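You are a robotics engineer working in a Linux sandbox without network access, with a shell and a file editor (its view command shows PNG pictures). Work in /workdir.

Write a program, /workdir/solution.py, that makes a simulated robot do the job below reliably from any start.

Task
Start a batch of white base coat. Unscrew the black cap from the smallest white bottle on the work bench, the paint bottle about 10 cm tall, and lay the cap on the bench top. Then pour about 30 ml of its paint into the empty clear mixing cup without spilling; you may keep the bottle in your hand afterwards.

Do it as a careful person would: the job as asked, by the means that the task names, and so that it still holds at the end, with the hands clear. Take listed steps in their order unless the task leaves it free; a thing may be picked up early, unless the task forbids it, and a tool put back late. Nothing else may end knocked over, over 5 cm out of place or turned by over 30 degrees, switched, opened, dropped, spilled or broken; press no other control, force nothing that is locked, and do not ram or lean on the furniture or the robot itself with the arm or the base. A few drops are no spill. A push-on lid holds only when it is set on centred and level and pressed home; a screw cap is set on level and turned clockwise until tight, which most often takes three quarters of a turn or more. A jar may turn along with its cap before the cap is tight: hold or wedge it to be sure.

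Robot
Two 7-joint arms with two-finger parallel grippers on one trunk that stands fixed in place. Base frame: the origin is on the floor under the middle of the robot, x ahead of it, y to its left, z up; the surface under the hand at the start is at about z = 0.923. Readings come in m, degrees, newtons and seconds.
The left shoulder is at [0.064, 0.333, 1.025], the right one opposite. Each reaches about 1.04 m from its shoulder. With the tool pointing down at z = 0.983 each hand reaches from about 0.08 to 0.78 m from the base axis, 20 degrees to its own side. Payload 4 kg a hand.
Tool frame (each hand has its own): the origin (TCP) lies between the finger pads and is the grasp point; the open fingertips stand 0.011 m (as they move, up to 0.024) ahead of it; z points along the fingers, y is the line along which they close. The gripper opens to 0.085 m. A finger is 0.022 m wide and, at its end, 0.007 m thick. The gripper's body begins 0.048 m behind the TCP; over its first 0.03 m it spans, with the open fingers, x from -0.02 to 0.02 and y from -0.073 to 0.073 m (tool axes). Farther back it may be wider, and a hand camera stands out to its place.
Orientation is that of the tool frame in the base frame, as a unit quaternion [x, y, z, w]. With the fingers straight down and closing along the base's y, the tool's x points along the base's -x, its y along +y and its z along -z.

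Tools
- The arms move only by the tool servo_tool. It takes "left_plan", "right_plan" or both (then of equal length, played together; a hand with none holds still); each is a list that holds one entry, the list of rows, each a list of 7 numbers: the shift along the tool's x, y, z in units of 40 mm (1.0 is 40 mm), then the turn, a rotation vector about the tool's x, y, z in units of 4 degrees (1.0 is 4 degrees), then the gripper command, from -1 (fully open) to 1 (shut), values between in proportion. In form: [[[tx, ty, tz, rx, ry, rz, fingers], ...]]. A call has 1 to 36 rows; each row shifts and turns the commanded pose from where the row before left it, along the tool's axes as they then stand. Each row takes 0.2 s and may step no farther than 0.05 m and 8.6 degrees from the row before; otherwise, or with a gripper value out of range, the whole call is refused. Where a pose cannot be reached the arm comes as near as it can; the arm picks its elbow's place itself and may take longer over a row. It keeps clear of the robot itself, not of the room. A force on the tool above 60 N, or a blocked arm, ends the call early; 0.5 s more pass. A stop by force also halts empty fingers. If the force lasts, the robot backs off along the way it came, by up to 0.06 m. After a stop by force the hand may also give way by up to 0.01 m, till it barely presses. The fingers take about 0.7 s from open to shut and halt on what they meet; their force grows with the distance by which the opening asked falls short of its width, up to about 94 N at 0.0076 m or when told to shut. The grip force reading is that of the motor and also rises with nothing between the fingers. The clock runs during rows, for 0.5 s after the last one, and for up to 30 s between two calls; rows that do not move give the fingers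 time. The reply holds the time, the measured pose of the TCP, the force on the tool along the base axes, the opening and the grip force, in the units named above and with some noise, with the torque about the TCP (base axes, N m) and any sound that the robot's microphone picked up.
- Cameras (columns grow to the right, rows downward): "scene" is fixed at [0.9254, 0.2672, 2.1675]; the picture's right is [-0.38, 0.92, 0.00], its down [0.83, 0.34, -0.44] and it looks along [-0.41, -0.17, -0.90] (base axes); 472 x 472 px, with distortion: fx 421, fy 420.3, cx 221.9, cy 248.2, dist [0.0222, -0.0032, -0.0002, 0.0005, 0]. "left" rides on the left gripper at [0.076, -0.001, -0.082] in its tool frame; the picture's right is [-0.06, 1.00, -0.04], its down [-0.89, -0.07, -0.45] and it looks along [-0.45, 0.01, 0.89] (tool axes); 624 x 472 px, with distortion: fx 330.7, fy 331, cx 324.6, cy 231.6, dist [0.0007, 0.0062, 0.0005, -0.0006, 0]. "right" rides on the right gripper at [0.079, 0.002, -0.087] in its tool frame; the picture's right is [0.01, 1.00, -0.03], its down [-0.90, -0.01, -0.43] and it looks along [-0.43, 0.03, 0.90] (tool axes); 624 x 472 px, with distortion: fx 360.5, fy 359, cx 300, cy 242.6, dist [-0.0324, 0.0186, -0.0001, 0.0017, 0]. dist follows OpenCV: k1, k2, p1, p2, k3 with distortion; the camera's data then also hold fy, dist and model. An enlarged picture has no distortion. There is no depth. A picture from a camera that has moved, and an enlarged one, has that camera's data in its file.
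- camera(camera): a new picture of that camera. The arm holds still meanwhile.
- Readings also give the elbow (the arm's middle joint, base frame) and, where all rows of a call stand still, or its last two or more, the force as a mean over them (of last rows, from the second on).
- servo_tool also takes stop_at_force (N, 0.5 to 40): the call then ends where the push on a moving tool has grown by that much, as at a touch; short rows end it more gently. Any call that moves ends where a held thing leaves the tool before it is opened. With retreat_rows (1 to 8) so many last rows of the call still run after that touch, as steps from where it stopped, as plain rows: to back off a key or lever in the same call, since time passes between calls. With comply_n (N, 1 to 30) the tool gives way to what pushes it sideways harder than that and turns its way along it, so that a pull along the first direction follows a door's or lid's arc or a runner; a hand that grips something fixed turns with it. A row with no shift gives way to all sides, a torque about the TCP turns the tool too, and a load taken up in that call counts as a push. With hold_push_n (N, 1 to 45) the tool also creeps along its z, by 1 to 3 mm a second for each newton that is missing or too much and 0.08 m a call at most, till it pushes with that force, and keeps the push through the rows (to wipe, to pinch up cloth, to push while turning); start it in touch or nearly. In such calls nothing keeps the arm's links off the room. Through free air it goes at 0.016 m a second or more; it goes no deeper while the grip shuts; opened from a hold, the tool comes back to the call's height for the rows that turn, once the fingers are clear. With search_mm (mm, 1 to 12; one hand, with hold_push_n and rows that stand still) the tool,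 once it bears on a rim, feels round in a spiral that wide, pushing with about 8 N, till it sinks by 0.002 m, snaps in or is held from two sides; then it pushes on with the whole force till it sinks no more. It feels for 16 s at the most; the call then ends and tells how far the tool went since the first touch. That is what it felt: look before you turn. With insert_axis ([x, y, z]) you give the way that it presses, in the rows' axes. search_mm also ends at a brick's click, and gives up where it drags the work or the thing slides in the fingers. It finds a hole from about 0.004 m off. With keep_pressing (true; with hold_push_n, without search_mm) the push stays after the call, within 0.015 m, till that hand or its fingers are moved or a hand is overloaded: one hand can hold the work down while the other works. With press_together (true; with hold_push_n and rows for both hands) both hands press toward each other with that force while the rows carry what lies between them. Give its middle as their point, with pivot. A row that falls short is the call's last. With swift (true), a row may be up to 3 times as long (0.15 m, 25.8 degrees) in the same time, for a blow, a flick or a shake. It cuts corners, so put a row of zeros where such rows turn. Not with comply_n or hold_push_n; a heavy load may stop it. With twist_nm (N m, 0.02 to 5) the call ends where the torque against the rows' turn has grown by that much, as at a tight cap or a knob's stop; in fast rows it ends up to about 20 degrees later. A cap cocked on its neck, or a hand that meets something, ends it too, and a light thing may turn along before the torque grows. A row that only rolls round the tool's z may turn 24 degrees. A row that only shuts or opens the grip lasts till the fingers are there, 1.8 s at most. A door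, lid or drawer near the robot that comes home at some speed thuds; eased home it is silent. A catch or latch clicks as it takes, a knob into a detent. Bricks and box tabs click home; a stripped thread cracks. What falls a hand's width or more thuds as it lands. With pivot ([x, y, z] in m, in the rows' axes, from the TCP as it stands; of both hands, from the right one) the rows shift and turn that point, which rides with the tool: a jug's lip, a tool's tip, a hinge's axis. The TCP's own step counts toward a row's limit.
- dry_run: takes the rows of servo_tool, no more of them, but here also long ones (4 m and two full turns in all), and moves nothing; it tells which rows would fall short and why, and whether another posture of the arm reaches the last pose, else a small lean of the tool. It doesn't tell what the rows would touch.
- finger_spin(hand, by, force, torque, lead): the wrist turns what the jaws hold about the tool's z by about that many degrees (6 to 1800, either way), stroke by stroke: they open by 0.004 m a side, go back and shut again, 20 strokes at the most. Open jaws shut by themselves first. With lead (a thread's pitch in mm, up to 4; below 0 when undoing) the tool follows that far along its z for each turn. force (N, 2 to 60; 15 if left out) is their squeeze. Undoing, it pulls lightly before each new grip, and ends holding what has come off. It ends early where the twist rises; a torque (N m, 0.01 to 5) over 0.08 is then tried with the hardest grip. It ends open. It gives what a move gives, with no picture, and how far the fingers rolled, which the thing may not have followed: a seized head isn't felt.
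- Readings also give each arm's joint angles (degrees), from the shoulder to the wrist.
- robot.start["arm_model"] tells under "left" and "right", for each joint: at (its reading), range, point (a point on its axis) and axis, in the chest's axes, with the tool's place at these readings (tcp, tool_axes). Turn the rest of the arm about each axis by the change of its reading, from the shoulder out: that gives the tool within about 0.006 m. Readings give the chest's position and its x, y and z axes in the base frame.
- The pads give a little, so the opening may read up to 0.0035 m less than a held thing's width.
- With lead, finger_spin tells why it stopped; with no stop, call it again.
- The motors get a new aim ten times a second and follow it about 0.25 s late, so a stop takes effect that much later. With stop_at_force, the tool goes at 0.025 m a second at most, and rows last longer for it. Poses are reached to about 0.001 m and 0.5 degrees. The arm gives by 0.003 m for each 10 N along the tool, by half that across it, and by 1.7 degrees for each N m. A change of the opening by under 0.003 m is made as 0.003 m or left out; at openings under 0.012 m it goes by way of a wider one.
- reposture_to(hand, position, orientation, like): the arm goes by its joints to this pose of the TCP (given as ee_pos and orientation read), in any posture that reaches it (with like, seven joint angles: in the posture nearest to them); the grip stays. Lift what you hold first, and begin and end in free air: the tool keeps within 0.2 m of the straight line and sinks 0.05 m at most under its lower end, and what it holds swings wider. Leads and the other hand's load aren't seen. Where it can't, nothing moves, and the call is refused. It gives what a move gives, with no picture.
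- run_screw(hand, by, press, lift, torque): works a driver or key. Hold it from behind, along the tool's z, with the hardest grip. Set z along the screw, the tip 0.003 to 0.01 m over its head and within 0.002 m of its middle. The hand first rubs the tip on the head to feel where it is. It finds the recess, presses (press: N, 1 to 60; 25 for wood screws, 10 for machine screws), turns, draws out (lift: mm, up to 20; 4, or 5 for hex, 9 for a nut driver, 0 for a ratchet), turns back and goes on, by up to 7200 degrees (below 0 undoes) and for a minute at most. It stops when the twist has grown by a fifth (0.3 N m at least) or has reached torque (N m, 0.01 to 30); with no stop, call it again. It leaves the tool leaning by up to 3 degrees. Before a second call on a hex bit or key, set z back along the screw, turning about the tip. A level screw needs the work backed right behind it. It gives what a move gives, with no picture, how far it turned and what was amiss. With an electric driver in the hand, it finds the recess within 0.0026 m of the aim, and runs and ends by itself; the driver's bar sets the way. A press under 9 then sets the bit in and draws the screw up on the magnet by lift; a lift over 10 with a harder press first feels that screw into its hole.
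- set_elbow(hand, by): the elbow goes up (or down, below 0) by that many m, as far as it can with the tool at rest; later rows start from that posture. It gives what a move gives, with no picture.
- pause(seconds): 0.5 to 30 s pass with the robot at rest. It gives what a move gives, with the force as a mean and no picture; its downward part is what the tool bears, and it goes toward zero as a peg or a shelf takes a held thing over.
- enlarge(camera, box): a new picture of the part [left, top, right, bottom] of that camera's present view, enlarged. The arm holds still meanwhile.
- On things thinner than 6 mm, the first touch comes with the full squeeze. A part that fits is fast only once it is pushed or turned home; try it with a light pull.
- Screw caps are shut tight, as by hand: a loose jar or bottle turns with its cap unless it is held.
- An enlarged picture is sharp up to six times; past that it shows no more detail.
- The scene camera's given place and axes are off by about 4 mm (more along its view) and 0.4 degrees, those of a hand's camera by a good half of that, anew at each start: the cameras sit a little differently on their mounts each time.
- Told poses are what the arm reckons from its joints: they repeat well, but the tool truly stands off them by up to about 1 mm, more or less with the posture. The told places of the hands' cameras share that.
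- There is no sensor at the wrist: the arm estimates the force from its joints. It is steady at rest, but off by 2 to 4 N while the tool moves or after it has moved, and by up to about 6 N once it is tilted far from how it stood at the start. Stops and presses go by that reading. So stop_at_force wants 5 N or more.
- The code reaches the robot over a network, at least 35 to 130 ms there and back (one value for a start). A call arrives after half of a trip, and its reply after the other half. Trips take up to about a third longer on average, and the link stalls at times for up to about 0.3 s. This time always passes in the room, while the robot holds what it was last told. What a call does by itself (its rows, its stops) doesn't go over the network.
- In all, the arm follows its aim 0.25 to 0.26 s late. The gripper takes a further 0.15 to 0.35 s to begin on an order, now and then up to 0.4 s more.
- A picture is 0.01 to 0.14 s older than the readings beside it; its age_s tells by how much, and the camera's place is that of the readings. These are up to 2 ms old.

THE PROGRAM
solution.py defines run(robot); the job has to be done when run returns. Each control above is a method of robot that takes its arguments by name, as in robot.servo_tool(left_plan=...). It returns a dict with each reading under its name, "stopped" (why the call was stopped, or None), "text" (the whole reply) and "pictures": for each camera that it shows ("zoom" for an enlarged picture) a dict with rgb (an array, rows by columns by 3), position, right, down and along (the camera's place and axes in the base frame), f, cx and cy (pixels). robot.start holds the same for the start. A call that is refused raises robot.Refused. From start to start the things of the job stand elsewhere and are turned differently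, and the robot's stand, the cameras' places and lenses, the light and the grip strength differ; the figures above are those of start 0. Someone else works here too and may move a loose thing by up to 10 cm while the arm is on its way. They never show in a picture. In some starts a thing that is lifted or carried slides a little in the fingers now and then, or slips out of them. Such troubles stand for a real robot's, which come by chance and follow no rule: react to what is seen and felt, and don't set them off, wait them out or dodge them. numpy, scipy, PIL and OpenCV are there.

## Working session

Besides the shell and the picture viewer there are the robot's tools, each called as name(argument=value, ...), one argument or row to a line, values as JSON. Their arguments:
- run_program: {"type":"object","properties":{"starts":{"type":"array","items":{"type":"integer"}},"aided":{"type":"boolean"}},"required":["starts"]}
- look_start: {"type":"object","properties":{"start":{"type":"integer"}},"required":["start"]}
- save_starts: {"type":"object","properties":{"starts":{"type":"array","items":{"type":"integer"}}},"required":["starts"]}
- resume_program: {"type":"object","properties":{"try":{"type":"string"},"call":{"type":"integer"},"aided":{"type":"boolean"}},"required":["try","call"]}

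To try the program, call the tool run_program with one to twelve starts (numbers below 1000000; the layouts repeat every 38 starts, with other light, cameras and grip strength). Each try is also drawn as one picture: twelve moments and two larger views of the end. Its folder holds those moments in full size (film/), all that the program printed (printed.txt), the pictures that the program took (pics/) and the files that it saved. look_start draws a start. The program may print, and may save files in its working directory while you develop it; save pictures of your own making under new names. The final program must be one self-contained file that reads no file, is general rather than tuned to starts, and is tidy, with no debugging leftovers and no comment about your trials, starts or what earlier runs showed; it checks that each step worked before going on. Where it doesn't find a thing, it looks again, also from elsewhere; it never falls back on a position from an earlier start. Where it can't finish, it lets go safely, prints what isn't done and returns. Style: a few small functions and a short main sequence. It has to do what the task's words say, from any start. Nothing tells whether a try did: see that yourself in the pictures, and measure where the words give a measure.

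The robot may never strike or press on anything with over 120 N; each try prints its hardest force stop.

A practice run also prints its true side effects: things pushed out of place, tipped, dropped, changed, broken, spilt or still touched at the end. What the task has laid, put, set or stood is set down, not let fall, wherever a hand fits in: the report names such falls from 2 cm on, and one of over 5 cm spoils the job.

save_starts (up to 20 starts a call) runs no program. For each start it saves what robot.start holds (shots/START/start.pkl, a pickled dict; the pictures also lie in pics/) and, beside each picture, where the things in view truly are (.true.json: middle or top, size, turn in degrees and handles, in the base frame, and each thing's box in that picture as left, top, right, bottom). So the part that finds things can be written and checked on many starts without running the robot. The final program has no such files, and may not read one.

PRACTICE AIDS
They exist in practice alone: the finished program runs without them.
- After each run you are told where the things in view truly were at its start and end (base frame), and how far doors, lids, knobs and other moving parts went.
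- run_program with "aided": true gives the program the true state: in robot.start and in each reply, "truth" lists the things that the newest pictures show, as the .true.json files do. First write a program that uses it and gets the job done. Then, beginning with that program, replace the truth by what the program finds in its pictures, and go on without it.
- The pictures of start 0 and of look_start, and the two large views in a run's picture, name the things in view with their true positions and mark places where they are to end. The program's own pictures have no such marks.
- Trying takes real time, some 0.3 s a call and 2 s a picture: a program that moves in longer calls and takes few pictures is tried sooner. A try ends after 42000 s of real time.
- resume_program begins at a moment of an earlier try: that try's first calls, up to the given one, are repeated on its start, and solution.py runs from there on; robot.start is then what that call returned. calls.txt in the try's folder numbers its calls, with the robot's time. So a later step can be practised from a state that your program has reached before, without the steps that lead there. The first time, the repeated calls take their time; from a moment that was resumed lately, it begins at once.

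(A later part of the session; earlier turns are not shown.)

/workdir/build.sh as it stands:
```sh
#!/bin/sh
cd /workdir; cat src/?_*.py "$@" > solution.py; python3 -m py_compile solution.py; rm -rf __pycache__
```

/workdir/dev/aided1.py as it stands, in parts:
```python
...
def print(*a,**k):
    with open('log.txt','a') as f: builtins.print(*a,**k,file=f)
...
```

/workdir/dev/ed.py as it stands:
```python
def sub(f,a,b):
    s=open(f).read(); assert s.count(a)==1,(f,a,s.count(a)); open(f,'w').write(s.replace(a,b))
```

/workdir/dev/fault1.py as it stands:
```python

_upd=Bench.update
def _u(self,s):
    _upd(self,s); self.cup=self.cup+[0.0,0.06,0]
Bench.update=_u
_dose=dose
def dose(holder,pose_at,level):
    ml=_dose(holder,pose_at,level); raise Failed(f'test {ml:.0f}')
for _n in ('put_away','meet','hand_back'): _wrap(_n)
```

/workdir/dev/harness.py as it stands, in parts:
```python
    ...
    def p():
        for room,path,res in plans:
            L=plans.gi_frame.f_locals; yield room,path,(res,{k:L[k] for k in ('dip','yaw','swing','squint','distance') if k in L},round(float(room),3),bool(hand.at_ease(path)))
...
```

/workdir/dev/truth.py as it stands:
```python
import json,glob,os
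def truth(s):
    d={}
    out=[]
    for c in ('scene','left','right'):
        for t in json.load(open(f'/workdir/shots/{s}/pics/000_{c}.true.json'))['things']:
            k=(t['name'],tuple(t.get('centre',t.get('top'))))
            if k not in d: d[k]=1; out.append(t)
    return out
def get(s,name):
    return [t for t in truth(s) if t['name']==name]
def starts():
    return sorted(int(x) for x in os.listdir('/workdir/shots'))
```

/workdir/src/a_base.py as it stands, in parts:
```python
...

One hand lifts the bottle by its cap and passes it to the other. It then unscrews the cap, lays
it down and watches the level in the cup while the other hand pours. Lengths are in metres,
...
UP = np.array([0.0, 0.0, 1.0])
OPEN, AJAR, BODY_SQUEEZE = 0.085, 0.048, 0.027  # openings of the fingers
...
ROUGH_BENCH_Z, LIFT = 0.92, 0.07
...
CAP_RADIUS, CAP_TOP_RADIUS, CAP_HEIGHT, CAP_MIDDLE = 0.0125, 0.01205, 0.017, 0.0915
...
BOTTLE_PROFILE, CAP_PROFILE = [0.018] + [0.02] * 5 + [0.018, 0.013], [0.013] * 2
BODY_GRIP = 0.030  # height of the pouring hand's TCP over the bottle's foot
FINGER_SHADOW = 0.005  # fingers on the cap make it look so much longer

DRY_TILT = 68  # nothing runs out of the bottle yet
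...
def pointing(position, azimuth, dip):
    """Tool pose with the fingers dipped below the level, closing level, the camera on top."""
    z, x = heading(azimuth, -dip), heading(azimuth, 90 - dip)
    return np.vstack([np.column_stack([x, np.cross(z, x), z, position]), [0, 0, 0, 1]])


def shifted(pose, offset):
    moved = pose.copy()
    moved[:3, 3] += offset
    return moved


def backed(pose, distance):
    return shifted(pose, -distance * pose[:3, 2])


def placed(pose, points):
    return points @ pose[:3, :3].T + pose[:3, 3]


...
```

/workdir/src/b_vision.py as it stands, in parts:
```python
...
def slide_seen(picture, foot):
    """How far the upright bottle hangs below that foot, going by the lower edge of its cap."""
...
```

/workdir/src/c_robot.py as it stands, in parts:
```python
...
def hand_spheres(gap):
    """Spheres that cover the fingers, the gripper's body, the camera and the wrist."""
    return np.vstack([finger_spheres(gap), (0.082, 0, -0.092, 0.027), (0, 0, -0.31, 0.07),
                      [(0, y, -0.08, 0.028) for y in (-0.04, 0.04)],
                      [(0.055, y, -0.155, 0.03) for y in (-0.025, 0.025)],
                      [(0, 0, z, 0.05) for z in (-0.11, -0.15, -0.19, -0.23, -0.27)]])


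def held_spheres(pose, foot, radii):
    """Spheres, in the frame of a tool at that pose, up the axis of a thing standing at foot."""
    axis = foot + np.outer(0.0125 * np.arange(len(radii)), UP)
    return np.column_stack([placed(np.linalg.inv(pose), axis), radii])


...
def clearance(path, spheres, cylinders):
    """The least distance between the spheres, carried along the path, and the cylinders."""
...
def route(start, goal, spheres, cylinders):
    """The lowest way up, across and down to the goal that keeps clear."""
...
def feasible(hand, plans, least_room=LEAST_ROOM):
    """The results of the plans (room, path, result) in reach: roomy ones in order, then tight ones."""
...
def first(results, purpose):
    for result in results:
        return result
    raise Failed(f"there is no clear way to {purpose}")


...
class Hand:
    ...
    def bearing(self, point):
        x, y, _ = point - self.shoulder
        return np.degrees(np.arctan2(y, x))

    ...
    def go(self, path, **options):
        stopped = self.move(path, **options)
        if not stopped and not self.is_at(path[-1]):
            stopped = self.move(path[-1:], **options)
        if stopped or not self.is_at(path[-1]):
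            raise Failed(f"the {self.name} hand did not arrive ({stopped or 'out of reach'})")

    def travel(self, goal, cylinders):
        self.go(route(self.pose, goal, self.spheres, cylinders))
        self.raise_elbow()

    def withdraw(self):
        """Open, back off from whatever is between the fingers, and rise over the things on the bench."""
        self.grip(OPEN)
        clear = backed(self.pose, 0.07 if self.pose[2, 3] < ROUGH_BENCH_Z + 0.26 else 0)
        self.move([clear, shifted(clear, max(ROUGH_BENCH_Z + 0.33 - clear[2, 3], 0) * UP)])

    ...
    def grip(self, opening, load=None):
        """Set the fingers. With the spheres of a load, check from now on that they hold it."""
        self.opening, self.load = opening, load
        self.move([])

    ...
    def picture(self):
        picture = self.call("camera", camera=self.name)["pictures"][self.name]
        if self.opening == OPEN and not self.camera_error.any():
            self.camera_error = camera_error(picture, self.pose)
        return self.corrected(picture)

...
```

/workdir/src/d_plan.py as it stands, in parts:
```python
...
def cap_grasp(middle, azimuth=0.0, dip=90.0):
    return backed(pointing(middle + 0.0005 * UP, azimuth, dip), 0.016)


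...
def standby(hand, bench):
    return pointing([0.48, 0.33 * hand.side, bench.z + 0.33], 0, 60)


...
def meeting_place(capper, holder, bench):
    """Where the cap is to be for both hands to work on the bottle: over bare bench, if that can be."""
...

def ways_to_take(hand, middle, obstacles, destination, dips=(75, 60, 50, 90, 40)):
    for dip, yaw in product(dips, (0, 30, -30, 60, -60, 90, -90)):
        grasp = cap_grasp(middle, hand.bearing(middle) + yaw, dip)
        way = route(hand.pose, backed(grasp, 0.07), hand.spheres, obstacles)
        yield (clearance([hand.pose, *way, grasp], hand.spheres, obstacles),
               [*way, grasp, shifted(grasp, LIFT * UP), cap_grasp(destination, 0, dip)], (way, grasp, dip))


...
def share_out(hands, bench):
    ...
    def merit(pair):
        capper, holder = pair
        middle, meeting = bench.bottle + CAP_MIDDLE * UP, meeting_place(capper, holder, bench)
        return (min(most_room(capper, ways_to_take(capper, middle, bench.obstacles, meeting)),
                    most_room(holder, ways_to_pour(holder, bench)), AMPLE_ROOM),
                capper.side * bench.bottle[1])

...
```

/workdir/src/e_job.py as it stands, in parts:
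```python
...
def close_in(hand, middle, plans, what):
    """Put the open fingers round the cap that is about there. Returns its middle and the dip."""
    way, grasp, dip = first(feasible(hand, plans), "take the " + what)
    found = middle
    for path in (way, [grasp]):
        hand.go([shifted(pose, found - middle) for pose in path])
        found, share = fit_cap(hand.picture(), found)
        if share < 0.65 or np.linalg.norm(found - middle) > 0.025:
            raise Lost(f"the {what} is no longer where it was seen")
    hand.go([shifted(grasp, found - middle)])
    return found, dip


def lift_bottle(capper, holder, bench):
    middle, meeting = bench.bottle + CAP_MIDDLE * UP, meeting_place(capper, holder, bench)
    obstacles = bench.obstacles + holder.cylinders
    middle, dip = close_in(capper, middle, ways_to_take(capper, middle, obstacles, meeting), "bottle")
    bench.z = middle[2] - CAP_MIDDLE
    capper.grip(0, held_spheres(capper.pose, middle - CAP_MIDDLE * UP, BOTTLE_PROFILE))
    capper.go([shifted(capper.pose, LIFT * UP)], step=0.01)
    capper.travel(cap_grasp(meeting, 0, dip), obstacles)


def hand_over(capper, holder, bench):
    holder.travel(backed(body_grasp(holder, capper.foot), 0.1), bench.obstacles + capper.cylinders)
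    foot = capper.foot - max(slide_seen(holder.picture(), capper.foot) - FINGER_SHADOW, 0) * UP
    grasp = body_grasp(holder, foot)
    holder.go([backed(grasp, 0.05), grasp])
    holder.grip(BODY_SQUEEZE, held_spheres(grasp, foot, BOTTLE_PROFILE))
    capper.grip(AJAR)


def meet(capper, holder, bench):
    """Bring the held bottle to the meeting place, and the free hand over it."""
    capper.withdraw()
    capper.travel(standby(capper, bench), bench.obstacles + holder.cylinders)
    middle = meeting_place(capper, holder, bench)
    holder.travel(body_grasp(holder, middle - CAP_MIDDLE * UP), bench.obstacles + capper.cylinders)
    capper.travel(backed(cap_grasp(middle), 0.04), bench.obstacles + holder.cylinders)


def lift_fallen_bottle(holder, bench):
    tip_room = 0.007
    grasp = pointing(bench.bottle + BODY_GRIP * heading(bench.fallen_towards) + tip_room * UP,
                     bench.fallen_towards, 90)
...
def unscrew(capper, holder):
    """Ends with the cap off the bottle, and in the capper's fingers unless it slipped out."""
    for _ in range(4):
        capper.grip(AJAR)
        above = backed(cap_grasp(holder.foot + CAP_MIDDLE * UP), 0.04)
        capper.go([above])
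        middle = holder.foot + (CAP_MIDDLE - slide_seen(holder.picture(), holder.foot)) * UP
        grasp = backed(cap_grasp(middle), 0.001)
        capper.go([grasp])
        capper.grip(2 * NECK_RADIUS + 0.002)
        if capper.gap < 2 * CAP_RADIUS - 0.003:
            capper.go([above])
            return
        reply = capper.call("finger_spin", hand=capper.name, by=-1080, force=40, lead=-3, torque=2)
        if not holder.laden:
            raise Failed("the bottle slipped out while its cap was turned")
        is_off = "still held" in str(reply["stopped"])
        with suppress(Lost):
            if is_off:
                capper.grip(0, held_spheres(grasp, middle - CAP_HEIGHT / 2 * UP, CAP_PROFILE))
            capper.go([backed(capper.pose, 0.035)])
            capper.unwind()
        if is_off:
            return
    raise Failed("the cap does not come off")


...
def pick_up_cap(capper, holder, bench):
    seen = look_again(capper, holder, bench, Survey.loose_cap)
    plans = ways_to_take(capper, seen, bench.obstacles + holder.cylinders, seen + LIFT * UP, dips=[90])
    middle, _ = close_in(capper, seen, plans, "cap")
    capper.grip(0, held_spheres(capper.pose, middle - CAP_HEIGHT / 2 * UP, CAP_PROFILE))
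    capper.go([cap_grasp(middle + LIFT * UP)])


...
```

```bash
cd /workdir && ls runs/018_start57 && cat runs/018_start57/printed.txt && cut -c1-200 runs/018_start57/log.txt | grep -v truth | sed -n 18,50p; for d in runs/01[1-8]*/; do echo -n "$(basename $d) "; grep -a slide_seen $d/log.txt 2>/dev/null | awk '{printf "%.1f ", $3*1000}'; echo -n " | "; grep -a -c "left the tool" $d/log.txt; done
```

```text
calls.txt
film
film.png
log.txt
pics
poses.pkl
printed.txt
seen.json
solution.py
Looking again: the left hand has lost what it held.
Done: the cap lies on the bench and the cup holds 29 ml.
43.0     servo_tool right [ 0.6397 -0.1201  1.3009] tilt 49.7 gap 0.0852 [30 17 12 53  2 71 -8] elbow 1.4269 
45.8     servo_tool right [ 0.6003 -0.1703  1.2997] tilt 44.0 gap 0.0852 [ 51  20  24  54  31  83 -58] elbow 1.4198 
48.2     servo_tool right [ 0.4197 -0.1991  1.3207] tilt 51.7 gap 0.0852 [ 65   0  16  67  38 101 -68] elbow 1.4462 
50.4     servo_tool right [ 0.4302 -0.2998  1.3606] tilt 58.0 gap 0.0852 [ 61 -11  37  63  16  95 -12] elbow 1.4389 
52.9     servo_tool right [ 0.53   -0.4394  1.3187] tilt 52.3 gap 0.0852 [ 98 -27  88  57  10  88  31] elbow 1.4031 
52.9 capped_things [[0.555, 0.289, 1.136], [0.538, 0.076, 1.104], [0.59, -0.16, 1.04], [0.636, 0.332, 1.04]]
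52.9 bottle [ 0.59  -0.16   0.918]
52.9 cup [0.626 0.078 0.918]
52.9 meeting_place [ 0.44   -0.02    1.1395]
52.9 meeting_place [ 0.4    -0.08    1.1395]
70.1     reposture_to right [ 0.3805 -0.2599  1.2798] tilt 0.1 gap 0.0852 [ -67   32  -56   92  124 -105  -70] elbow 1.383 
70.1 meeting_place [ 0.44   -0.02    1.1395]
70.1 choose ways_to_take left [{'dip': 60, 'yaw': 30}, 0.034, True]
77.1     servo_tool left [ 0.5473 -0.1493  1.0834] tilt 59.9 gap 0.0852 [ 78  43  59  59 -26  66 -19] elbow 1.3309 
77.1 fit_cap (array([ 0.5871, -0.1601,  1.0122]), 1.0)
78.7     servo_tool left [ 0.5792 -0.1584  1.0263] tilt 60.1 gap 0.0852 [ 74  48  57  60 -30  60 -17] elbow 1.3031 
78.7 fit_cap (array([ 0.5874, -0.1603,  1.0114]), 1.0)
79.8     servo_tool left [ 0.5792 -0.1582  1.0265] tilt 60.1 gap 0.0852 [ 74  48  57  60 -30  60 -17] elbow 1.3029 
79.8 close_in (array([ 0.5874, -0.1603,  1.0114]), 60)
81.8     servo_tool left [ 0.5796 -0.1587  1.027 ] tilt 60.0 gap 0.024 [ 74  48  57  60 -30  60 -17] elbow 1.3029 
84.0     servo_tool left [ 0.5804 -0.1587  1.0959] tilt 60.1 gap 0.024 [ 71  46  57  48 -28  72 -19] elbow 1.3138 
85.6     servo_tool left [ 0.5    -0.0851  1.1272] tilt 59.9 gap 0.0 [ 89  34  67  69 -20  67 -24] elbow 1.3699 stopped in row 5 (left hand): the held thing left the tool; the commanded pose is now th
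87.8     servo_tool left [ 0.5    -0.0854  1.127 ] tilt 59.9 gap 0.0852 [ 89  34  67  69 -20  68 -25] elbow 1.3689 
89.5     servo_tool left [ 0.4648 -0.0804  1.25  ] tilt 59.9 gap 0.0852 [ 86  31  67  47 -17  89 -27] elbow 1.3841 
94.0     reposture_to left [0.3698 0.1502 1.2798] tilt 65.2 gap 0.0852 [ 19  -8 -14  75   4  88 -14] elbow 1.441 
95.0     servo_tool right [ 0.3805 -0.2597  1.2798] tilt 0.2 gap 0.0852 [ -67   32  -56   92  124 -105  -70] elbow 1.383 
96.0     servo_tool right [ 0.3805 -0.2598  1.2798] tilt 0.2 gap 0.0852 [ -67   32  -56   92  124 -105  -70] elbow 1.383 
108.1     reposture_to right [ 0.37   -0.1501  1.2797] tilt 64.9 gap 0.0852 [ 17  -8 -15  75   4  88 -14] elbow 1.4411 
108.9     servo_tool left [0.3699 0.1501 1.2799] tilt 64.6 gap 0.0852 [ 19  -8 -14  76   4  88 -14] elbow 1.441 
111.1     servo_tool left [0.5304 0.1394 1.2789] tilt 42.0 gap 0.0852 [ 16  -3   4  86 -22  54  30] elbow 1.4452 
113.1     servo_tool left [0.6689 0.1401 1.2809] tilt 49.9 gap 0.0852 [23 19  6 53  2 68 -6] elbow 1.4211 
115.9     servo_tool left [0.6299 0.1895 1.2808] tilt 44.1 gap 0.0852 [ 45  21  20  56  31  79 -57] elbow 1.418 
118.3     servo_tool left [0.4504 0.2191 1.2998] tilt 51.9 gap 0.0852 [ 56   0  14  71  36  94 -65] elbow 1.446 
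011_start13 8.0 -0.5  | 0
011_start14 7.5 3.5  | 0
011_start2 6.5 -2.0  | 0
011_start9 7.5 -1.5  | 0
012_start13 7.0 0.0  | 0
012_start14 9.0 -1.5  | 0
012_start2 6.5 -0.5  | 0
012_start9 8.0 -2.5  | 0
013_start38 6.5 0.0  | 0
013_start39 6.5 -2.5  | 0
013_start40 6.0 -0.5  | 0
013_start41 6.5 -1.0  | 0
013_start42 7.5 -1.0  | 1
013_start43 6.0 0.0  | 0
013_start44 7.5 -3.5  | 0
013_start45 8.5 -2.0  | 0
013_start46 7.5 -3.0  | 0
013_start48 6.5 -0.5  | 1
013_start49 23.0 5.0 7.5 8.5 3.0  | 0
013_start50 6.5 -1.0  | 0
014_start13  | 0
014_start48  | 0
014_start49  | 0
014_start50  | 0
014_start53  | 0
014_start54  | 0
014_start55  | 0
014_start56  | 0
014_start57  | 0
014_start77  | 0
014_start78  | 0
014_start80  | 0
015_start81  | 0
015_start82  | 0
015_start83  | 0
015_start89  | 0
016_start79  | 0
016_start81  | 0
016_start82  | 0
017_start79 7.0 -1.5  | 0
017_start81  | 0
017_start82  | 0
018_start48 6.0 -1.0  | 0
018_start49 7.0 -1.0  | 0
018_start53 5.5 -2.0  | 0
018_start54 7.0 -3.0  | 0
018_start55 6.5 -2.5  | 0
018_start56 7.5 -2.5  | 0
018_start57 11.0 3.5  | 1
018_start77 7.5 -2.0  | 0
018_start78 7.0 -1.0  | 0
018_start90 6.5 -1.0  | 0
```

```bash
cd /workdir && grep -a finger_spin runs/018_start*/log.txt | cut -c1-20,135-400 | head -12; cat dev/t_plan.py; cat > /tmp/cl.py <<'E'
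import sys; sys.path.insert(0,'/workdir')
exec(''.join(open('/workdir/src/'+f).read() for f in ('a_base.py','b_vision.py','c_robot.py','d_plan.py')))
H=pointing([0,0,0.03],90,0)  # right holder
hs=hand_spheres(0.085)[[2,5]+list(range(6,17))]
for dip in (40,50,60,75,90):
    row=[]
    for az in (0,-30,-45,-60,-90):
        C=pointing([0,0,0.07],az,dip); cs=hand_spheres(0.055)[[1,2,4,5]+list(range(6,17))]
        d=np.linalg.norm(placed(H,hs[:,:3])[:,None]-placed(C,cs[:,:3]),axis=-1)-hs[:,3:]-cs[:,3]
        row.append(round(1000*d.min()))
    print(dip,row)
E
python3 /tmp/cl.py; ls runs/018_start56/pics | head -40
```

```text
runs/018_start48/log] elbow 1.37 it has come off its thread and is still held
runs/018_start49/log.402 it has come off its thread and is still held
runs/018_start53/log.389 it has come off its thread and is still held
runs/018_start54/loglbow 1.406 it has come off its thread and is still held
runs/018_start55/log.39 it has come off its thread and is still held
runs/018_start56/logw 1.4369 it has come off its thread and is still held
runs/018_start57/log] elbow 1.368 it has come off its thread and is still held
runs/018_start77/logw 1.421 it has come off its thread and is still held
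runs/018_start78/loglbow 1.3671 it has come off its thread and is still held
runs/018_start90/log.3791 it has come off its thread and is still held
import sys,glob,json,time,pickle
exec(open('/workdir/dev/pre.py').read())
from truth import *
np.set_printoptions(precision=2,suppress=True,linewidth=170,legacy='1.25')
def setp(h,P,gap):
    h.readings.update({h.name+'_orientation':Rotation.from_matrix(P[:3,:3]).as_quat(),h.name+'_ee_pos':P[:3,3],h.name+'_finger_gap':gap})
def reaches(h,path):
    r=np.linalg.norm([backed(p,0.31)[:3,3]-h.shoulder for p in path],axis=1); return r.max()<0.72 and r.min()>0.24
Hand.reaches=reaches
_f=feasible; info={}
def feasible(hand,plans):
    def p():
        for room,path,res in plans:
            L=plans.gi_frame.f_locals; yield room,path,(res,[L[k] for k in ('dip','yaw','swing','squint','distance') if k in L],round(float(room),3),bool(hand.at_ease(path)))
    for res,*i in _f(hand,p()): info[plans.__name__[8:12]]=i; yield res
def trial(B,cup,by):
    b=Bench.__new__(Bench); b.z=0.92; b.cup=np.array([*cup,0.92]); b.bottle=np.array([*B,0.92]); b.bystanders=by; R={}
    b.spots=np.array([p for p in floor_plan(0.02,0.92).reshape(-1,3) if p[0]>0.33 and min(np.hypot(p[0]-o[0],p[1]-o[1])-o[2] for o in b.obstacles+[(*B,0.02)])>0.055])
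    hands=[Hand(None,n,R) for n in ('left','right')]
    for h in hands: setp(h,pointing([0.43,0.28*h.side,1.36],0,58),OPEN)
    info.clear(); t0=time.time(); C,H=share_out(hands,b); t1=time.time()-t0
    try:
        setp(H,pointing([0.38,0.26*H.side,1.28],-100*H.side,0),OPEN); M=meeting_place(C,H,b)
        first(feasible(C,ways_to_take(C,b.bottle+CAP_MIDDLE*UP,b.obstacles+H.cylinders,M)),'take')
        foot=M-CAP_MIDDLE*UP+[0,0.15*H.side,0]; setp(H,body_grasp(H,foot),0.0324); H.opening=0.027; H.load=held_spheres(H.pose,foot,BOTTLE_PROFILE)
        setp(C,cap_grasp(M+0.04*UP),0.0244); C.opening=0; C.load=held_spheres(C.pose,M+0.0315*UP,CAP_PROFILE)
        first(feasible(C,ways_to_set_down(C,b,b.obstacles+H.cylinders)),'set'); C.load=None
        setp(C,pointing([0.48,0.33*C.side,1.25],0,60),AJAR); setp(H,shifted(H.pose,0.154*UP),0.0324)
        first(((p,a,w) for p,a in feasible(H,ways_to_pour(H,b)) for w in feasible(C,ways_to_watch(C,H,b,p))),'x'); return dict(info),H.name,round(t1),round(time.time()-t0)
    except Failed: return 'FAILED',dict(info),H.name,round(time.time()-t0)
if __name__=='__main__':
  for s in starts():
    cup=get(s,'mixing cup')[0]['centre'][:2]; B=get(s,'white paint bottle')[0]['centre'][:2]
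    by=[(*t['centre'][:2],0.033,0,0.92+t['size'][2]+0.025) for t in truth(s) if t['name'].endswith('bottle') and not t['name'].startswith('white')]
    t=trial(B,cup,by)
    if t[0]=='FAILED' or min(v[1] for v in t[0].values())<0.028 or (t[1]=='left')==(B[1]>0): print(s,*t)
  rng=np.random.default_rng(1); n=0
  while n<80:
    sd=rng.choice([-1,1]); g=np.array([rng.uniform(0.5,0.7),sd*rng.uniform(0.05,0.18)]); r=g+[rng.uniform(-.03,.03),sd*0.21]; c=r+[0.08*sd,0.05*sd]
    cup=np.array([rng.uniform(0.29,0.83),rng.uniform(-0.25,0.25)]); B=np.array([rng.uniform(0.33,0.8),rng.uniform(-0.25,0.25)])
    if min(np.linalg.norm(cup-p) for p in (g,r,c,B))<0.09 or min(np.linalg.norm(B-p) for p in (g,r,c))<0.08: continue
    by=[(*g,0.033,0,1.115),(*r,0.033,0,1.147),(*c,0.033,0,1.05)]; n+=1
    t=trial(B,cup,by)
    if t[0]=='FAILED' or min(v[1] for v in t[0].values())<0.02: print(B,cup,g,*t)
40 [9, 14, 16, 21, 35]
50 [5, 16, 17, 21, 34]
60 [1, 18, 18, 22, 34]
75 [-3, 16, 19, 22, 23]
90 [-4, 6, 16, 14, -3]
000_left.json
000_left.png
000_right.json
000_right.png
000_scene.json
000_scene.png
010_left.json
010_left.png
012_left.json
012_left.png
015_left.json
015_left.png
017_left.json
017_left.png
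019_left.json
019_left.png
022_left.json
022_left.png
024_left.json
024_left.png
027_right.json
027_right.png
029_right.json
029_right.png
031_right.json
031_right.png
034_right.json
034_right.png
036_right.json
036_right.png
038_right.json
038_right.png
041_right.json
041_right.png
046_right.json
046_right.png
049_right.json
049_right.png
057_left.json
057_left.png
```

```bash
cd /workdir && grep -a -B4 -A3 finger_spin runs/018_start56/log.txt | grep -v truth| cut -c1-170; ls runs/018_start56/pics | sed -n 41,70p | tr '\n' ' '; grep -n finger_spin runs/018_start56/calls.txt | cut -c1-300; for d in runs/018*; do grep -a -B1 finger_spin $d/log.txt | python3 -c "
import sys,re
L=[l for l in sys.stdin]; z=[float(re.search(r'\[([^\]]*)\]',l).group(1).split()[2]) for l in L]; print(round(1000*(z[1]-z[0]),1), round(float(L[1].split()[0])-float(L[0].split()[0]),1))"; done
```

```text
91.9 slide_seen -0.0024999999999999883
93.1     servo_tool right [ 0.3804 -0.1015  1.1588] tilt 90.2 gap 0.0485 [ 73  14  52  74 -11  97 -24] elbow 1.4319 
95.1     servo_tool right [ 0.3805 -0.1012  1.1592] tilt 90.1 gap 0.0244 [ 73  14  52  74 -11  97 -24] elbow 1.4329 
121.4     finger_spin right [ 0.3787 -0.1014  1.1684] tilt 89.5 gap 0.0244 [ 38  11   4  71  -1  98 155] elbow 1.4369 it has come off its thread and is still held
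122.5     servo_tool right [ 0.3787 -0.1014  1.1684] tilt 89.5 gap 0.0244 [ 38  11   4  71  -1  98 155] elbow 1.4369 
123.5     servo_tool right [ 0.379  -0.1014  1.2042] tilt 89.5 gap 0.0244 [ 38  12   4  63  -1 105 155] elbow 1.4359 
128.0     servo_tool right [ 0.379 -0.101  1.204] tilt 90.7 gap 0.0241 [ 52  13  24  64  -5 105   5] elbow 1.435 
064_left.json 064_left.png 080_right.json 080_right.png 090_right.json 090_right.png 091_zoom.json 091_zoom.png 092_zoom.json 092_zoom.png 098_zoom.json 098_zoom.png 101_zoom.json 101_zoom.png 105_zoom.json 105_zoom.png 108_zoom.json 108_zoom.png 111_zoom.json 111_zoom.png 115_zoom.json 115_zoom.png 118_zoom.json 118_zoom.png 121_zoom.json 121_zoom.png 125_zoom.json 125_zoom.png 128_zoom.json 128_zoom.png 55:55 121.4 s finger_spin
9.9 43.2
8.6 27.1
9.2 27.4
10.5 43.9
8.9 27.1
9.2 26.3
10.9 43.3
8.8 26.4
10.1 44.5
9.1 26.4
```

```bash
cd /workdir && python3 -c "
from PIL import Image
a=Image.open('runs/018_start56/pics/057_left.png');b=Image.open('runs/018_start56/pics/064_left.png')
m=Image.new('RGB',(1248,472));m.paste(a,(0,0));m.paste(b,(624,0));m.save('/tmp/m.png')"
```

```text
(no output)
```

View /tmp/m.png

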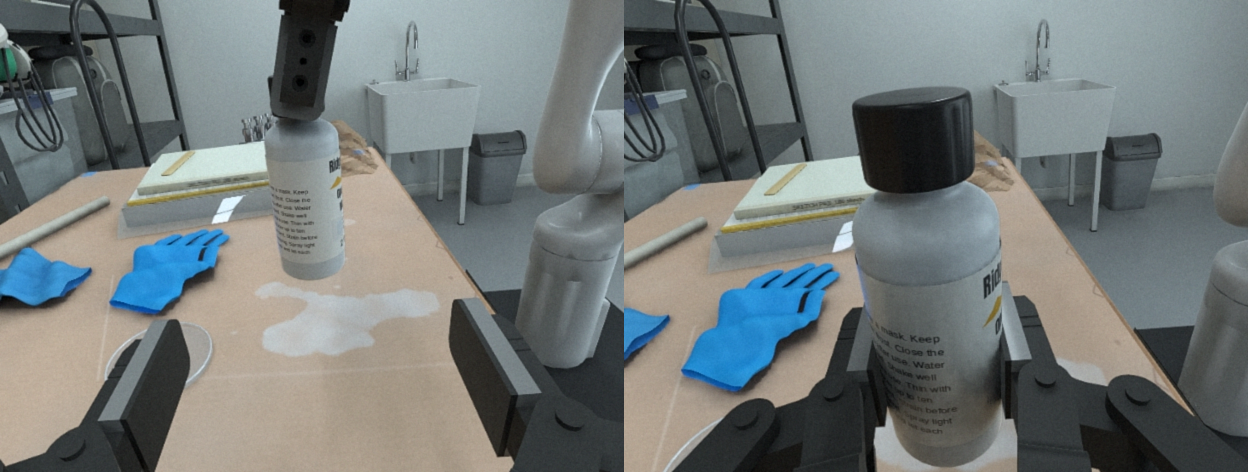

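```bash
cd /workdir && cp -r src /tmp/src_018 && python3 dev/t_plan.py > /tmp/plan_before.txt 2>&1 &
cd /workdir && sleep 8 && python3 - <<'E'
exec(open('dev/ed.py').read())
A,B,C,D,E_=['src/'+f for f in ('a_base.py','b_vision.py','c_robot.py','d_plan.py','e_job.py')]
sub(A,'''BODY_GRIP = 0.030  # height of the pouring hand's TCP over the bottle's foot
FINGER_SHADOW = 0.005  # fingers on the cap make it look so much longer
''','''SIDE_GRIP, TOP_GRIP = 0.027, 0.067  # heights of a TCP over the bottle's foot
''')
sub(A,'One hand lifts the bottle by its cap and passes it to the other.','One hand lifts the bottle from above and passes it to the other.')
s=open(D).read().replace('BODY_GRIP','SIDE_GRIP').replace('body_grasp','side_grasp'); open(D,'w').write(s)
s=open(E_).read().replace('BODY_GRIP','SIDE_GRIP').replace('body_grasp','side_grasp'); open(E_,'w').write(s)
sub(D,'''def side_grasp(hand, foot):''','''def top_grasp(middle, azimuth, dip):
    """The fingers reach past the cap, whose middle is given, on to the bottle's body."""
    return pointing(middle + (TOP_GRIP - CAP_MIDDLE) * UP, azimuth, dip)


def side_grasp(hand, foot):''')
sub(D,'''def ways_to_take(hand, middle, obstacles, destination, dips=(75, 60, 50, 90, 40)):
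    for dip, yaw in product(dips, (0, 30, -30, 60, -60, 90, -90)):
        grasp = cap_grasp(middle, hand.bearing(middle) + yaw, dip)
        way = route(hand.pose, backed(grasp, 0.07), hand.spheres, obstacles)
        yield (clearance([hand.pose, *way, grasp], hand.spheres, obstacles),
               [*way, grasp, shifted(grasp, LIFT * UP), cap_grasp(destination, 0, dip)], (way, grasp, dip))
''','''def ways_to_take(hand, grasp_at, middle, goal, obstacles, dips=(75, 60, 50, 90, 40)):
    for dip, yaw in product(dips, (0, 30, -30, 60, -60, 90, -90)):
        grasp = grasp_at(middle, hand.bearing(middle) + yaw, dip)
        end = grasp_at(goal, PASSING_AZIMUTH * hand.side, dip)
        way = route(hand.pose, backed(grasp, 0.1), hand.spheres, obstacles)
        yield (clearance([hand.pose, *way, grasp], hand.spheres, obstacles),
               [*way, grasp, shifted(grasp, LIFT * UP), end], (way, grasp, end))
''')
sub(A,"SIDE_GRIP, TOP_GRIP = 0.027, 0.067  # heights of a TCP over the bottle's foot\n","SIDE_GRIP, TOP_GRIP = 0.027, 0.067  # heights of a TCP over the bottle's foot\nPASSING_AZIMUTH = -45  # keeps the upper hand clear of the lower one's camera\n")
sub(D,"ways_to_take(capper, middle, bench.obstacles, meeting)","ways_to_take(capper, top_grasp, middle, meeting, bench.obstacles)")
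sub(E_,'''    """Put the open fingers round the cap that is about there. Returns its middle and the dip."""
    way, grasp, dip = first(feasible(hand, plans), "take the " + what)
    found = middle
    for path in (way, [grasp]):''','''    """Go to a grasp, steering by the cap. Returns its middle and the pose to carry it to."""
    way, grasp, end = first(feasible(hand, plans), "take the " + what)
    found = middle
    for path in (way, [backed(grasp, 0.035)]):''')
sub(E_,"    return found, dip\n","    return found, end\n")
sub(E_,'''    middle, dip = close_in(capper, middle, ways_to_take(capper, middle, obstacles, meeting), "bottle")
    bench.z = middle[2] - CAP_MIDDLE
    capper.grip(0, held_spheres(capper.pose, middle - CAP_MIDDLE * UP, BOTTLE_PROFILE))
    capper.go([shifted(capper.pose, LIFT * UP)], step=0.01)
    capper.travel(cap_grasp(meeting, 0, dip), obstacles)
''','''    plans = ways_to_take(capper, top_grasp, middle, meeting, obstacles)
    middle, end = close_in(capper, middle, plans, "bottle")
    bench.z = middle[2] - CAP_MIDDLE
    capper.grip(BODY_SQUEEZE, held_spheres(capper.pose, middle - CAP_MIDDLE * UP, BOTTLE_PROFILE))
    capper.go([shifted(capper.pose, LIFT * UP)], step=0.01)
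    capper.travel(end, obstacles)
''')
sub(E_,"max(slide_seen(holder.picture(), capper.foot) - FINGER_SHADOW, 0)","max(slide_seen(holder.picture(), capper.foot), 0)")
sub(E_,'''    holder.grip(BODY_SQUEEZE, held_spheres(grasp, foot, BOTTLE_PROFILE))
    capper.grip(AJAR)
''','''    holder.grip(BODY_SQUEEZE, held_spheres(grasp, foot, BOTTLE_PROFILE))
    capper.grip(AJAR)
    capper.go([backed(capper.pose, 0.08)], step=0.015)
''')
sub(E_,'''def meet(capper, holder, bench):
    """Bring the held bottle to the meeting place, and the free hand over it."""
    capper.withdraw()
    capper.travel(standby(capper, bench), bench.obstacles + holder.cylinders)
    middle = meeting_place(capper, holder, bench)
    holder.travel(side_grasp(holder, middle - CAP_MIDDLE * UP), bench.obstacles + capper.cylinders)
    capper.travel(backed(cap_grasp(middle), 0.04), bench.obstacles + holder.cylinders)


''','')
sub(E_,'''    meet(capper, holder, bench)
    capper.go([cap_grasp(holder.foot + CAP_MIDDLE * UP)])
    capper.grip(0, held_spheres(capper.pose, holder.foot, BOTTLE_PROFILE))
''','''    capper.withdraw()
    capper.travel(standby(capper, bench), bench.obstacles + holder.cylinders)
    foot = meeting_place(capper, holder, bench) - CAP_MIDDLE * UP
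    holder.travel(side_grasp(holder, foot), bench.obstacles + capper.cylinders)
    grasp = top_grasp(holder.foot + CAP_MIDDLE * UP, PASSING_AZIMUTH * capper.side, 90)
    capper.travel(backed(grasp, 0.08), bench.obstacles + holder.cylinders)
    capper.grip(AJAR)
    capper.go([grasp], step=0.015)
    capper.grip(BODY_SQUEEZE, held_spheres(capper.pose, holder.foot, BOTTLE_PROFILE))
''')
sub(E_,"plans = ways_to_take(capper, seen, bench.obstacles + holder.cylinders, seen + LIFT * UP, dips=[90])\n    middle, _ =","obstacles = bench.obstacles + holder.cylinders\n    plans = ways_to_take(capper, cap_grasp, seen, seen + LIFT * UP, obstacles, dips=[90])\n    middle, end =")
sub(E_,"    capper.go([cap_grasp(middle + LIFT * UP)])\n","    capper.go([shifted(capper.pose, LIFT * UP)], step=0.01)\n    capper.travel(end, obstacles)\n")
sub(E_,"grasp = backed(cap_grasp(middle), 0.001)","grasp = backed(cap_grasp(middle), -0.003)")
sub('dev/t_plan.py',"ways_to_take(C,b.bottle+CAP_MIDDLE*UP,b.obstacles+H.cylinders,M)","ways_to_take(C,top_grasp,b.bottle+CAP_MIDDLE*UP,M,b.obstacles+H.cylinders)")
sub('dev/t_plan.py',"body_grasp","side_grasp")
sub('dev/fault1.py',"'meet',","")
E
cat dev/pre.py; timeout 560 python3 dev/t_plan.py > /tmp/plan_after.txt 2>&1; echo BEFORE; cut -c1-200 /tmp/plan_before.txt; echo AFTER; cut -c1-200 /tmp/plan_after.txt
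```

```text
import sys,glob,json,time,pickle
exec(''.join(open(f).read() for f in sorted(glob.glob('/workdir/src/?_*.py'))))
BEFORE
1 {'take': [[75, 0], 0.143, True], 'set_': [[-30], 0.048, True], 'pour': [[40, -70], 0.024, True], 'watc': [[25, 0, 0.46], 0.033, True]} left 0 1
2 {'take': [[60, 60], 0.037, True], 'set_': [[-30], 0.048, True], 'pour': [[0, 50], 0.025, True], 'watc': [[-20, 0, 0.31], 0.009, True]} right 0 1
10 {'take': [[60, 0], 0.046, True], 'set_': [[-30], 0.048, True], 'pour': [[30, -70], 0.024, True], 'watc': [[70, 22, 0.46], 0.044, True]} right 0 1
14 {'take': [[75, 0], 0.04, True], 'set_': [[-30], 0.048, True], 'pour': [[40, -70], 0.024, True], 'watc': [[25, 0, 0.46], 0.037, True]} left 0 1
15 {'take': [[60, -30], 0.03, True], 'set_': [[20], 0.05, True], 'pour': [[60, -30], 0.032, True], 'watc': [[40, 0, 0.31], 0.066, True]} left 0 1
19 {'take': [[60, 0], 0.044, True], 'set_': [[-30], 0.048, True], 'pour': [[60, -70], 0.024, True], 'watc': [[25, 0, 0.46], 0.029, True]} right 0 1
[ 0.74 -0.01] [0.75 0.18] [0.66 0.07] FAILED {'take': [[50, 30], 0.029, True], 'set_': [[-30], 0.048, True]} left 1
[ 0.57 -0.18] [ 0.8  -0.17] [ 0.63 -0.12] {'take': [[40, 30], 0.011, True], 'set_': [[-30], 0.048, True], 'pour': [[50, -30], 0.03, True], 'watc': [[40, 0, 0.31], 0.066, True]} right 0 1
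[ 0.62 -0.23] [0.34 0.07] [ 0.52 -0.06] {'take': [[90, 60], 0.018, True], 'set_': [[20], 0.034, True], 'pour': [[40, -30], 0.032, True], 'watc': [[40, 0, 0.46], 0.048, True]} left 1 1
[0.71 0.07] [ 0.52 -0.01] [0.61 0.07] FAILED {} right 1
[ 0.67 -0.01] [ 0.79 -0.13] [ 0.67 -0.1 ] FAILED {'take': [[50, -30], 0.037, True], 'set_': [[-30], 0.048, True]} right 1
[ 0.71 -0.11] [0.64 0.22] [0.65 0.11] {'take': [[75, 0], 0.114, True], 'set_': [[-30], 0.048, True], 'pour': [[-20, -15], 0.014, True], 'watc': [[10, 0, 0.38], 0.031, True]} left 1 1
[ 0.67 -0.23] [ 0.34 -0.09] [ 0.57 -0.18] {'take': [[75, 60], 0.01, True], 'set_': [[-30], 0.048, True], 'pour': [[20, -30], 0.032, True], 'watc': [[40, 0, 0.31], 0.066, True]} left 1 1
[0.76 0.24] [ 0.73 -0.15] [ 0.65 -0.07] FAILED {'take': [[60, 0], 0.206, True], 'set_': [[-30], 0.048, True]} right 1
[ 0.56 -0.22] [0.79 0.23] [0.68 0.12] FAILED {'take': [[75, 0], 0.268, True], 'set_': [[-30], 0.048, True]} left 1
AFTER
1 {'take': [[75, 0], 0.148, True], 'set_': [[-30], 0.048, True], 'pour': [[40, -70], 0.028, True], 'watc': [[25, 0, 0.46], 0.033, True]} left 0 1
10 {'take': [[60, 0], 0.061, True], 'set_': [[-30], 0.048, True], 'pour': [[40, -70], 0.029, True], 'watc': [[70, 22, 0.46], 0.044, True]} right 0 1
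12 {'take': [[60, 0], 0.03, True], 'set_': [[-80], 0.032, True], 'pour': [[20, -30], 0.036, True], 'watc': [[40, 0, 0.31], 0.066, True]} right 0 0
14 {'take': [[75, 0], 0.044, True], 'set_': [[-30], 0.048, True], 'pour': [[40, -70], 0.029, True], 'watc': [[25, 0, 0.46], 0.037, True]} left 0 1
19 {'take': [[60, 0], 0.043, True], 'set_': [[-30], 0.048, True], 'pour': [[60, -70], 0.029, True], 'watc': [[25, 0, 0.46], 0.029, True]} right 0 1
[ 0.74 -0.01] [0.75 0.18] [0.66 0.07] FAILED {'take': [[40, 60], 0.038, True], 'set_': [[-30], 0.048, True]} left 1
[ 0.57 -0.18] [ 0.8  -0.17] [ 0.63 -0.12] FAILED {} right 1
[ 0.62 -0.23] [0.34 0.07] [ 0.52 -0.06] {'take': [[90, 60], 0.018, True], 'set_': [[20], 0.034, True], 'pour': [[40, -30], 0.036, True], 'watc': [[40, 0, 0.46], 0.048, True]} left 1 1
[0.71 0.07] [ 0.52 -0.01] [0.61 0.07] FAILED {} right 1
[ 0.67 -0.01] [ 0.79 -0.13] [ 0.67 -0.1 ] FAILED {'take': [[50, -60], 0.028, True], 'set_': [[-30], 0.048, True]} right 1
[ 0.71 -0.11] [0.64 0.22] [0.65 0.11] {'take': [[75, 0], 0.113, True], 'set_': [[-30], 0.048, True], 'pour': [[-20, -15], 0.016, True], 'watc': [[10, 0, 0.38], 0.031, True]} left 1 1
[0.76 0.24] [ 0.73 -0.15] [ 0.65 -0.07] FAILED {'take': [[75, 0], 0.208, True], 'set_': [[-30], 0.048, True]} right 1
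[ 0.56 -0.22] [0.79 0.23] [0.68 0.12] FAILED {'take': [[75, 0], 0.266, True], 'set_': [[-30], 0.048, True]} left 1
```

```bash
cd /workdir && ./build.sh dev/harness.py && cd dev && python3 - <<'E'
import numpy as np
from truth import *
for s in starts():
    c=np.array(get(s,'mixing cup')[0]['centre'][:2]); B=np.array(get(s,'white paint bottle')[0]['centre'][:2])
    by=[(t['name'][:5],np.array(t['centre'][:2])) for t in truth(s) if t['name'].endswith('bottle') and not t['name'].startswith('white')]
    print(s,'cup',c.round(2),'B',B.round(2),' '.join('%s %s c%.2f b%.2f'%(n,p.round(2),np.linalg.norm(p-c),np.linalg.norm(p-B)) for n,p in by if n[:4] in ('glos','redu')))
E
```

```text
0 cup [ 0.39 -0.03] B [ 0.42 -0.18] gloss [0.54 0.17] c0.26 b0.37
1 cup [ 0.82 -0.08] B [0.43 0.04] gloss [ 0.68 -0.09] c0.14 b0.28 reduc [ 0.7 -0.3] c0.25 b0.44
2 cup [ 0.81 -0.04] B [0.64 0.06] gloss [0.66 0.16] c0.26 b0.11 reduc [0.67 0.38] c0.45 b0.33
3 cup [0.4  0.21] B [0.4  0.02] gloss [0.52 0.14] c0.14 b0.17 reduc [0.51 0.36] c0.19 b0.36
4 cup [ 0.39 -0.03] B [ 0.73 -0.06] gloss [0.56 0.15] c0.24 b0.27 reduc [0.57 0.34] c0.41 b0.44
5 cup [0.69 0.11] B [ 0.41 -0.13] gloss [0.52 0.16] c0.17 b0.32 reduc [0.52 0.37] c0.31 b0.52
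6 cup [0.36 0.1 ] B [ 0.41 -0.07] gloss [0.54 0.16] c0.19 b0.26 reduc [0.53 0.37] c0.32 b0.46
7 cup [0.72 0.1 ] B [ 0.73 -0.15] gloss [0.54 0.18] c0.20 b0.38 reduc [0.55 0.39] c0.33 b0.57
8 cup [ 0.38 -0.1 ] B [ 0.74 -0.21] gloss [0.52 0.11] c0.25 b0.40 reduc [0.51 0.34] c0.45 b0.59
9 cup [0.3  0.01] B [ 0.42 -0.1 ] gloss [0.54 0.17] c0.29 b0.30 reduc [0.53 0.4 ] c0.45 b0.51
10 cup [0.68 0.1 ] B [ 0.4  -0.21] gloss [0.58 0.14] c0.11 b0.39 reduc [0.57 0.35] c0.27 b0.58
11 cup [0.73 0.1 ] B [ 0.41 -0.07] gloss [0.57 0.12] c0.16 b0.25 reduc [0.53 0.33] c0.30 b0.42
12 cup [0.61 0.05] B [ 0.7  -0.01] 
13 cup [0.72 0.09] B [ 0.75 -0.11] 
14 cup [ 0.78 -0.12] B [0.48 0.16] gloss [ 0.63 -0.13] c0.15 b0.32 reduc [ 0.66 -0.34] c0.26 b0.53
15 cup [0.74 0.11] B [0.43 0.13] reduc [0.56 0.35] c0.31 b0.26 gloss [0.52 0.14] c0.22 b0.09
16 cup [ 0.72 -0.09] B [0.39 0.1 ] gloss [ 0.57 -0.07] c0.14 b0.26 reduc [ 0.6 -0.3] c0.23 b0.45
17 cup [ 0.36 -0.03] B [ 0.37 -0.12] gloss [0.55 0.14] c0.25 b0.32 reduc [0.56 0.36] c0.43 b0.51
18 cup [0.39 0.11] B [ 0.45 -0.19] gloss [0.52 0.12] c0.13 b0.31 reduc [0.52 0.32] c0.25 b0.51
19 cup [0.62 0.08] B [ 0.59 -0.16] gloss [0.54 0.08] c0.09 b0.24 reduc [0.55 0.29] c0.22 b0.45
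```

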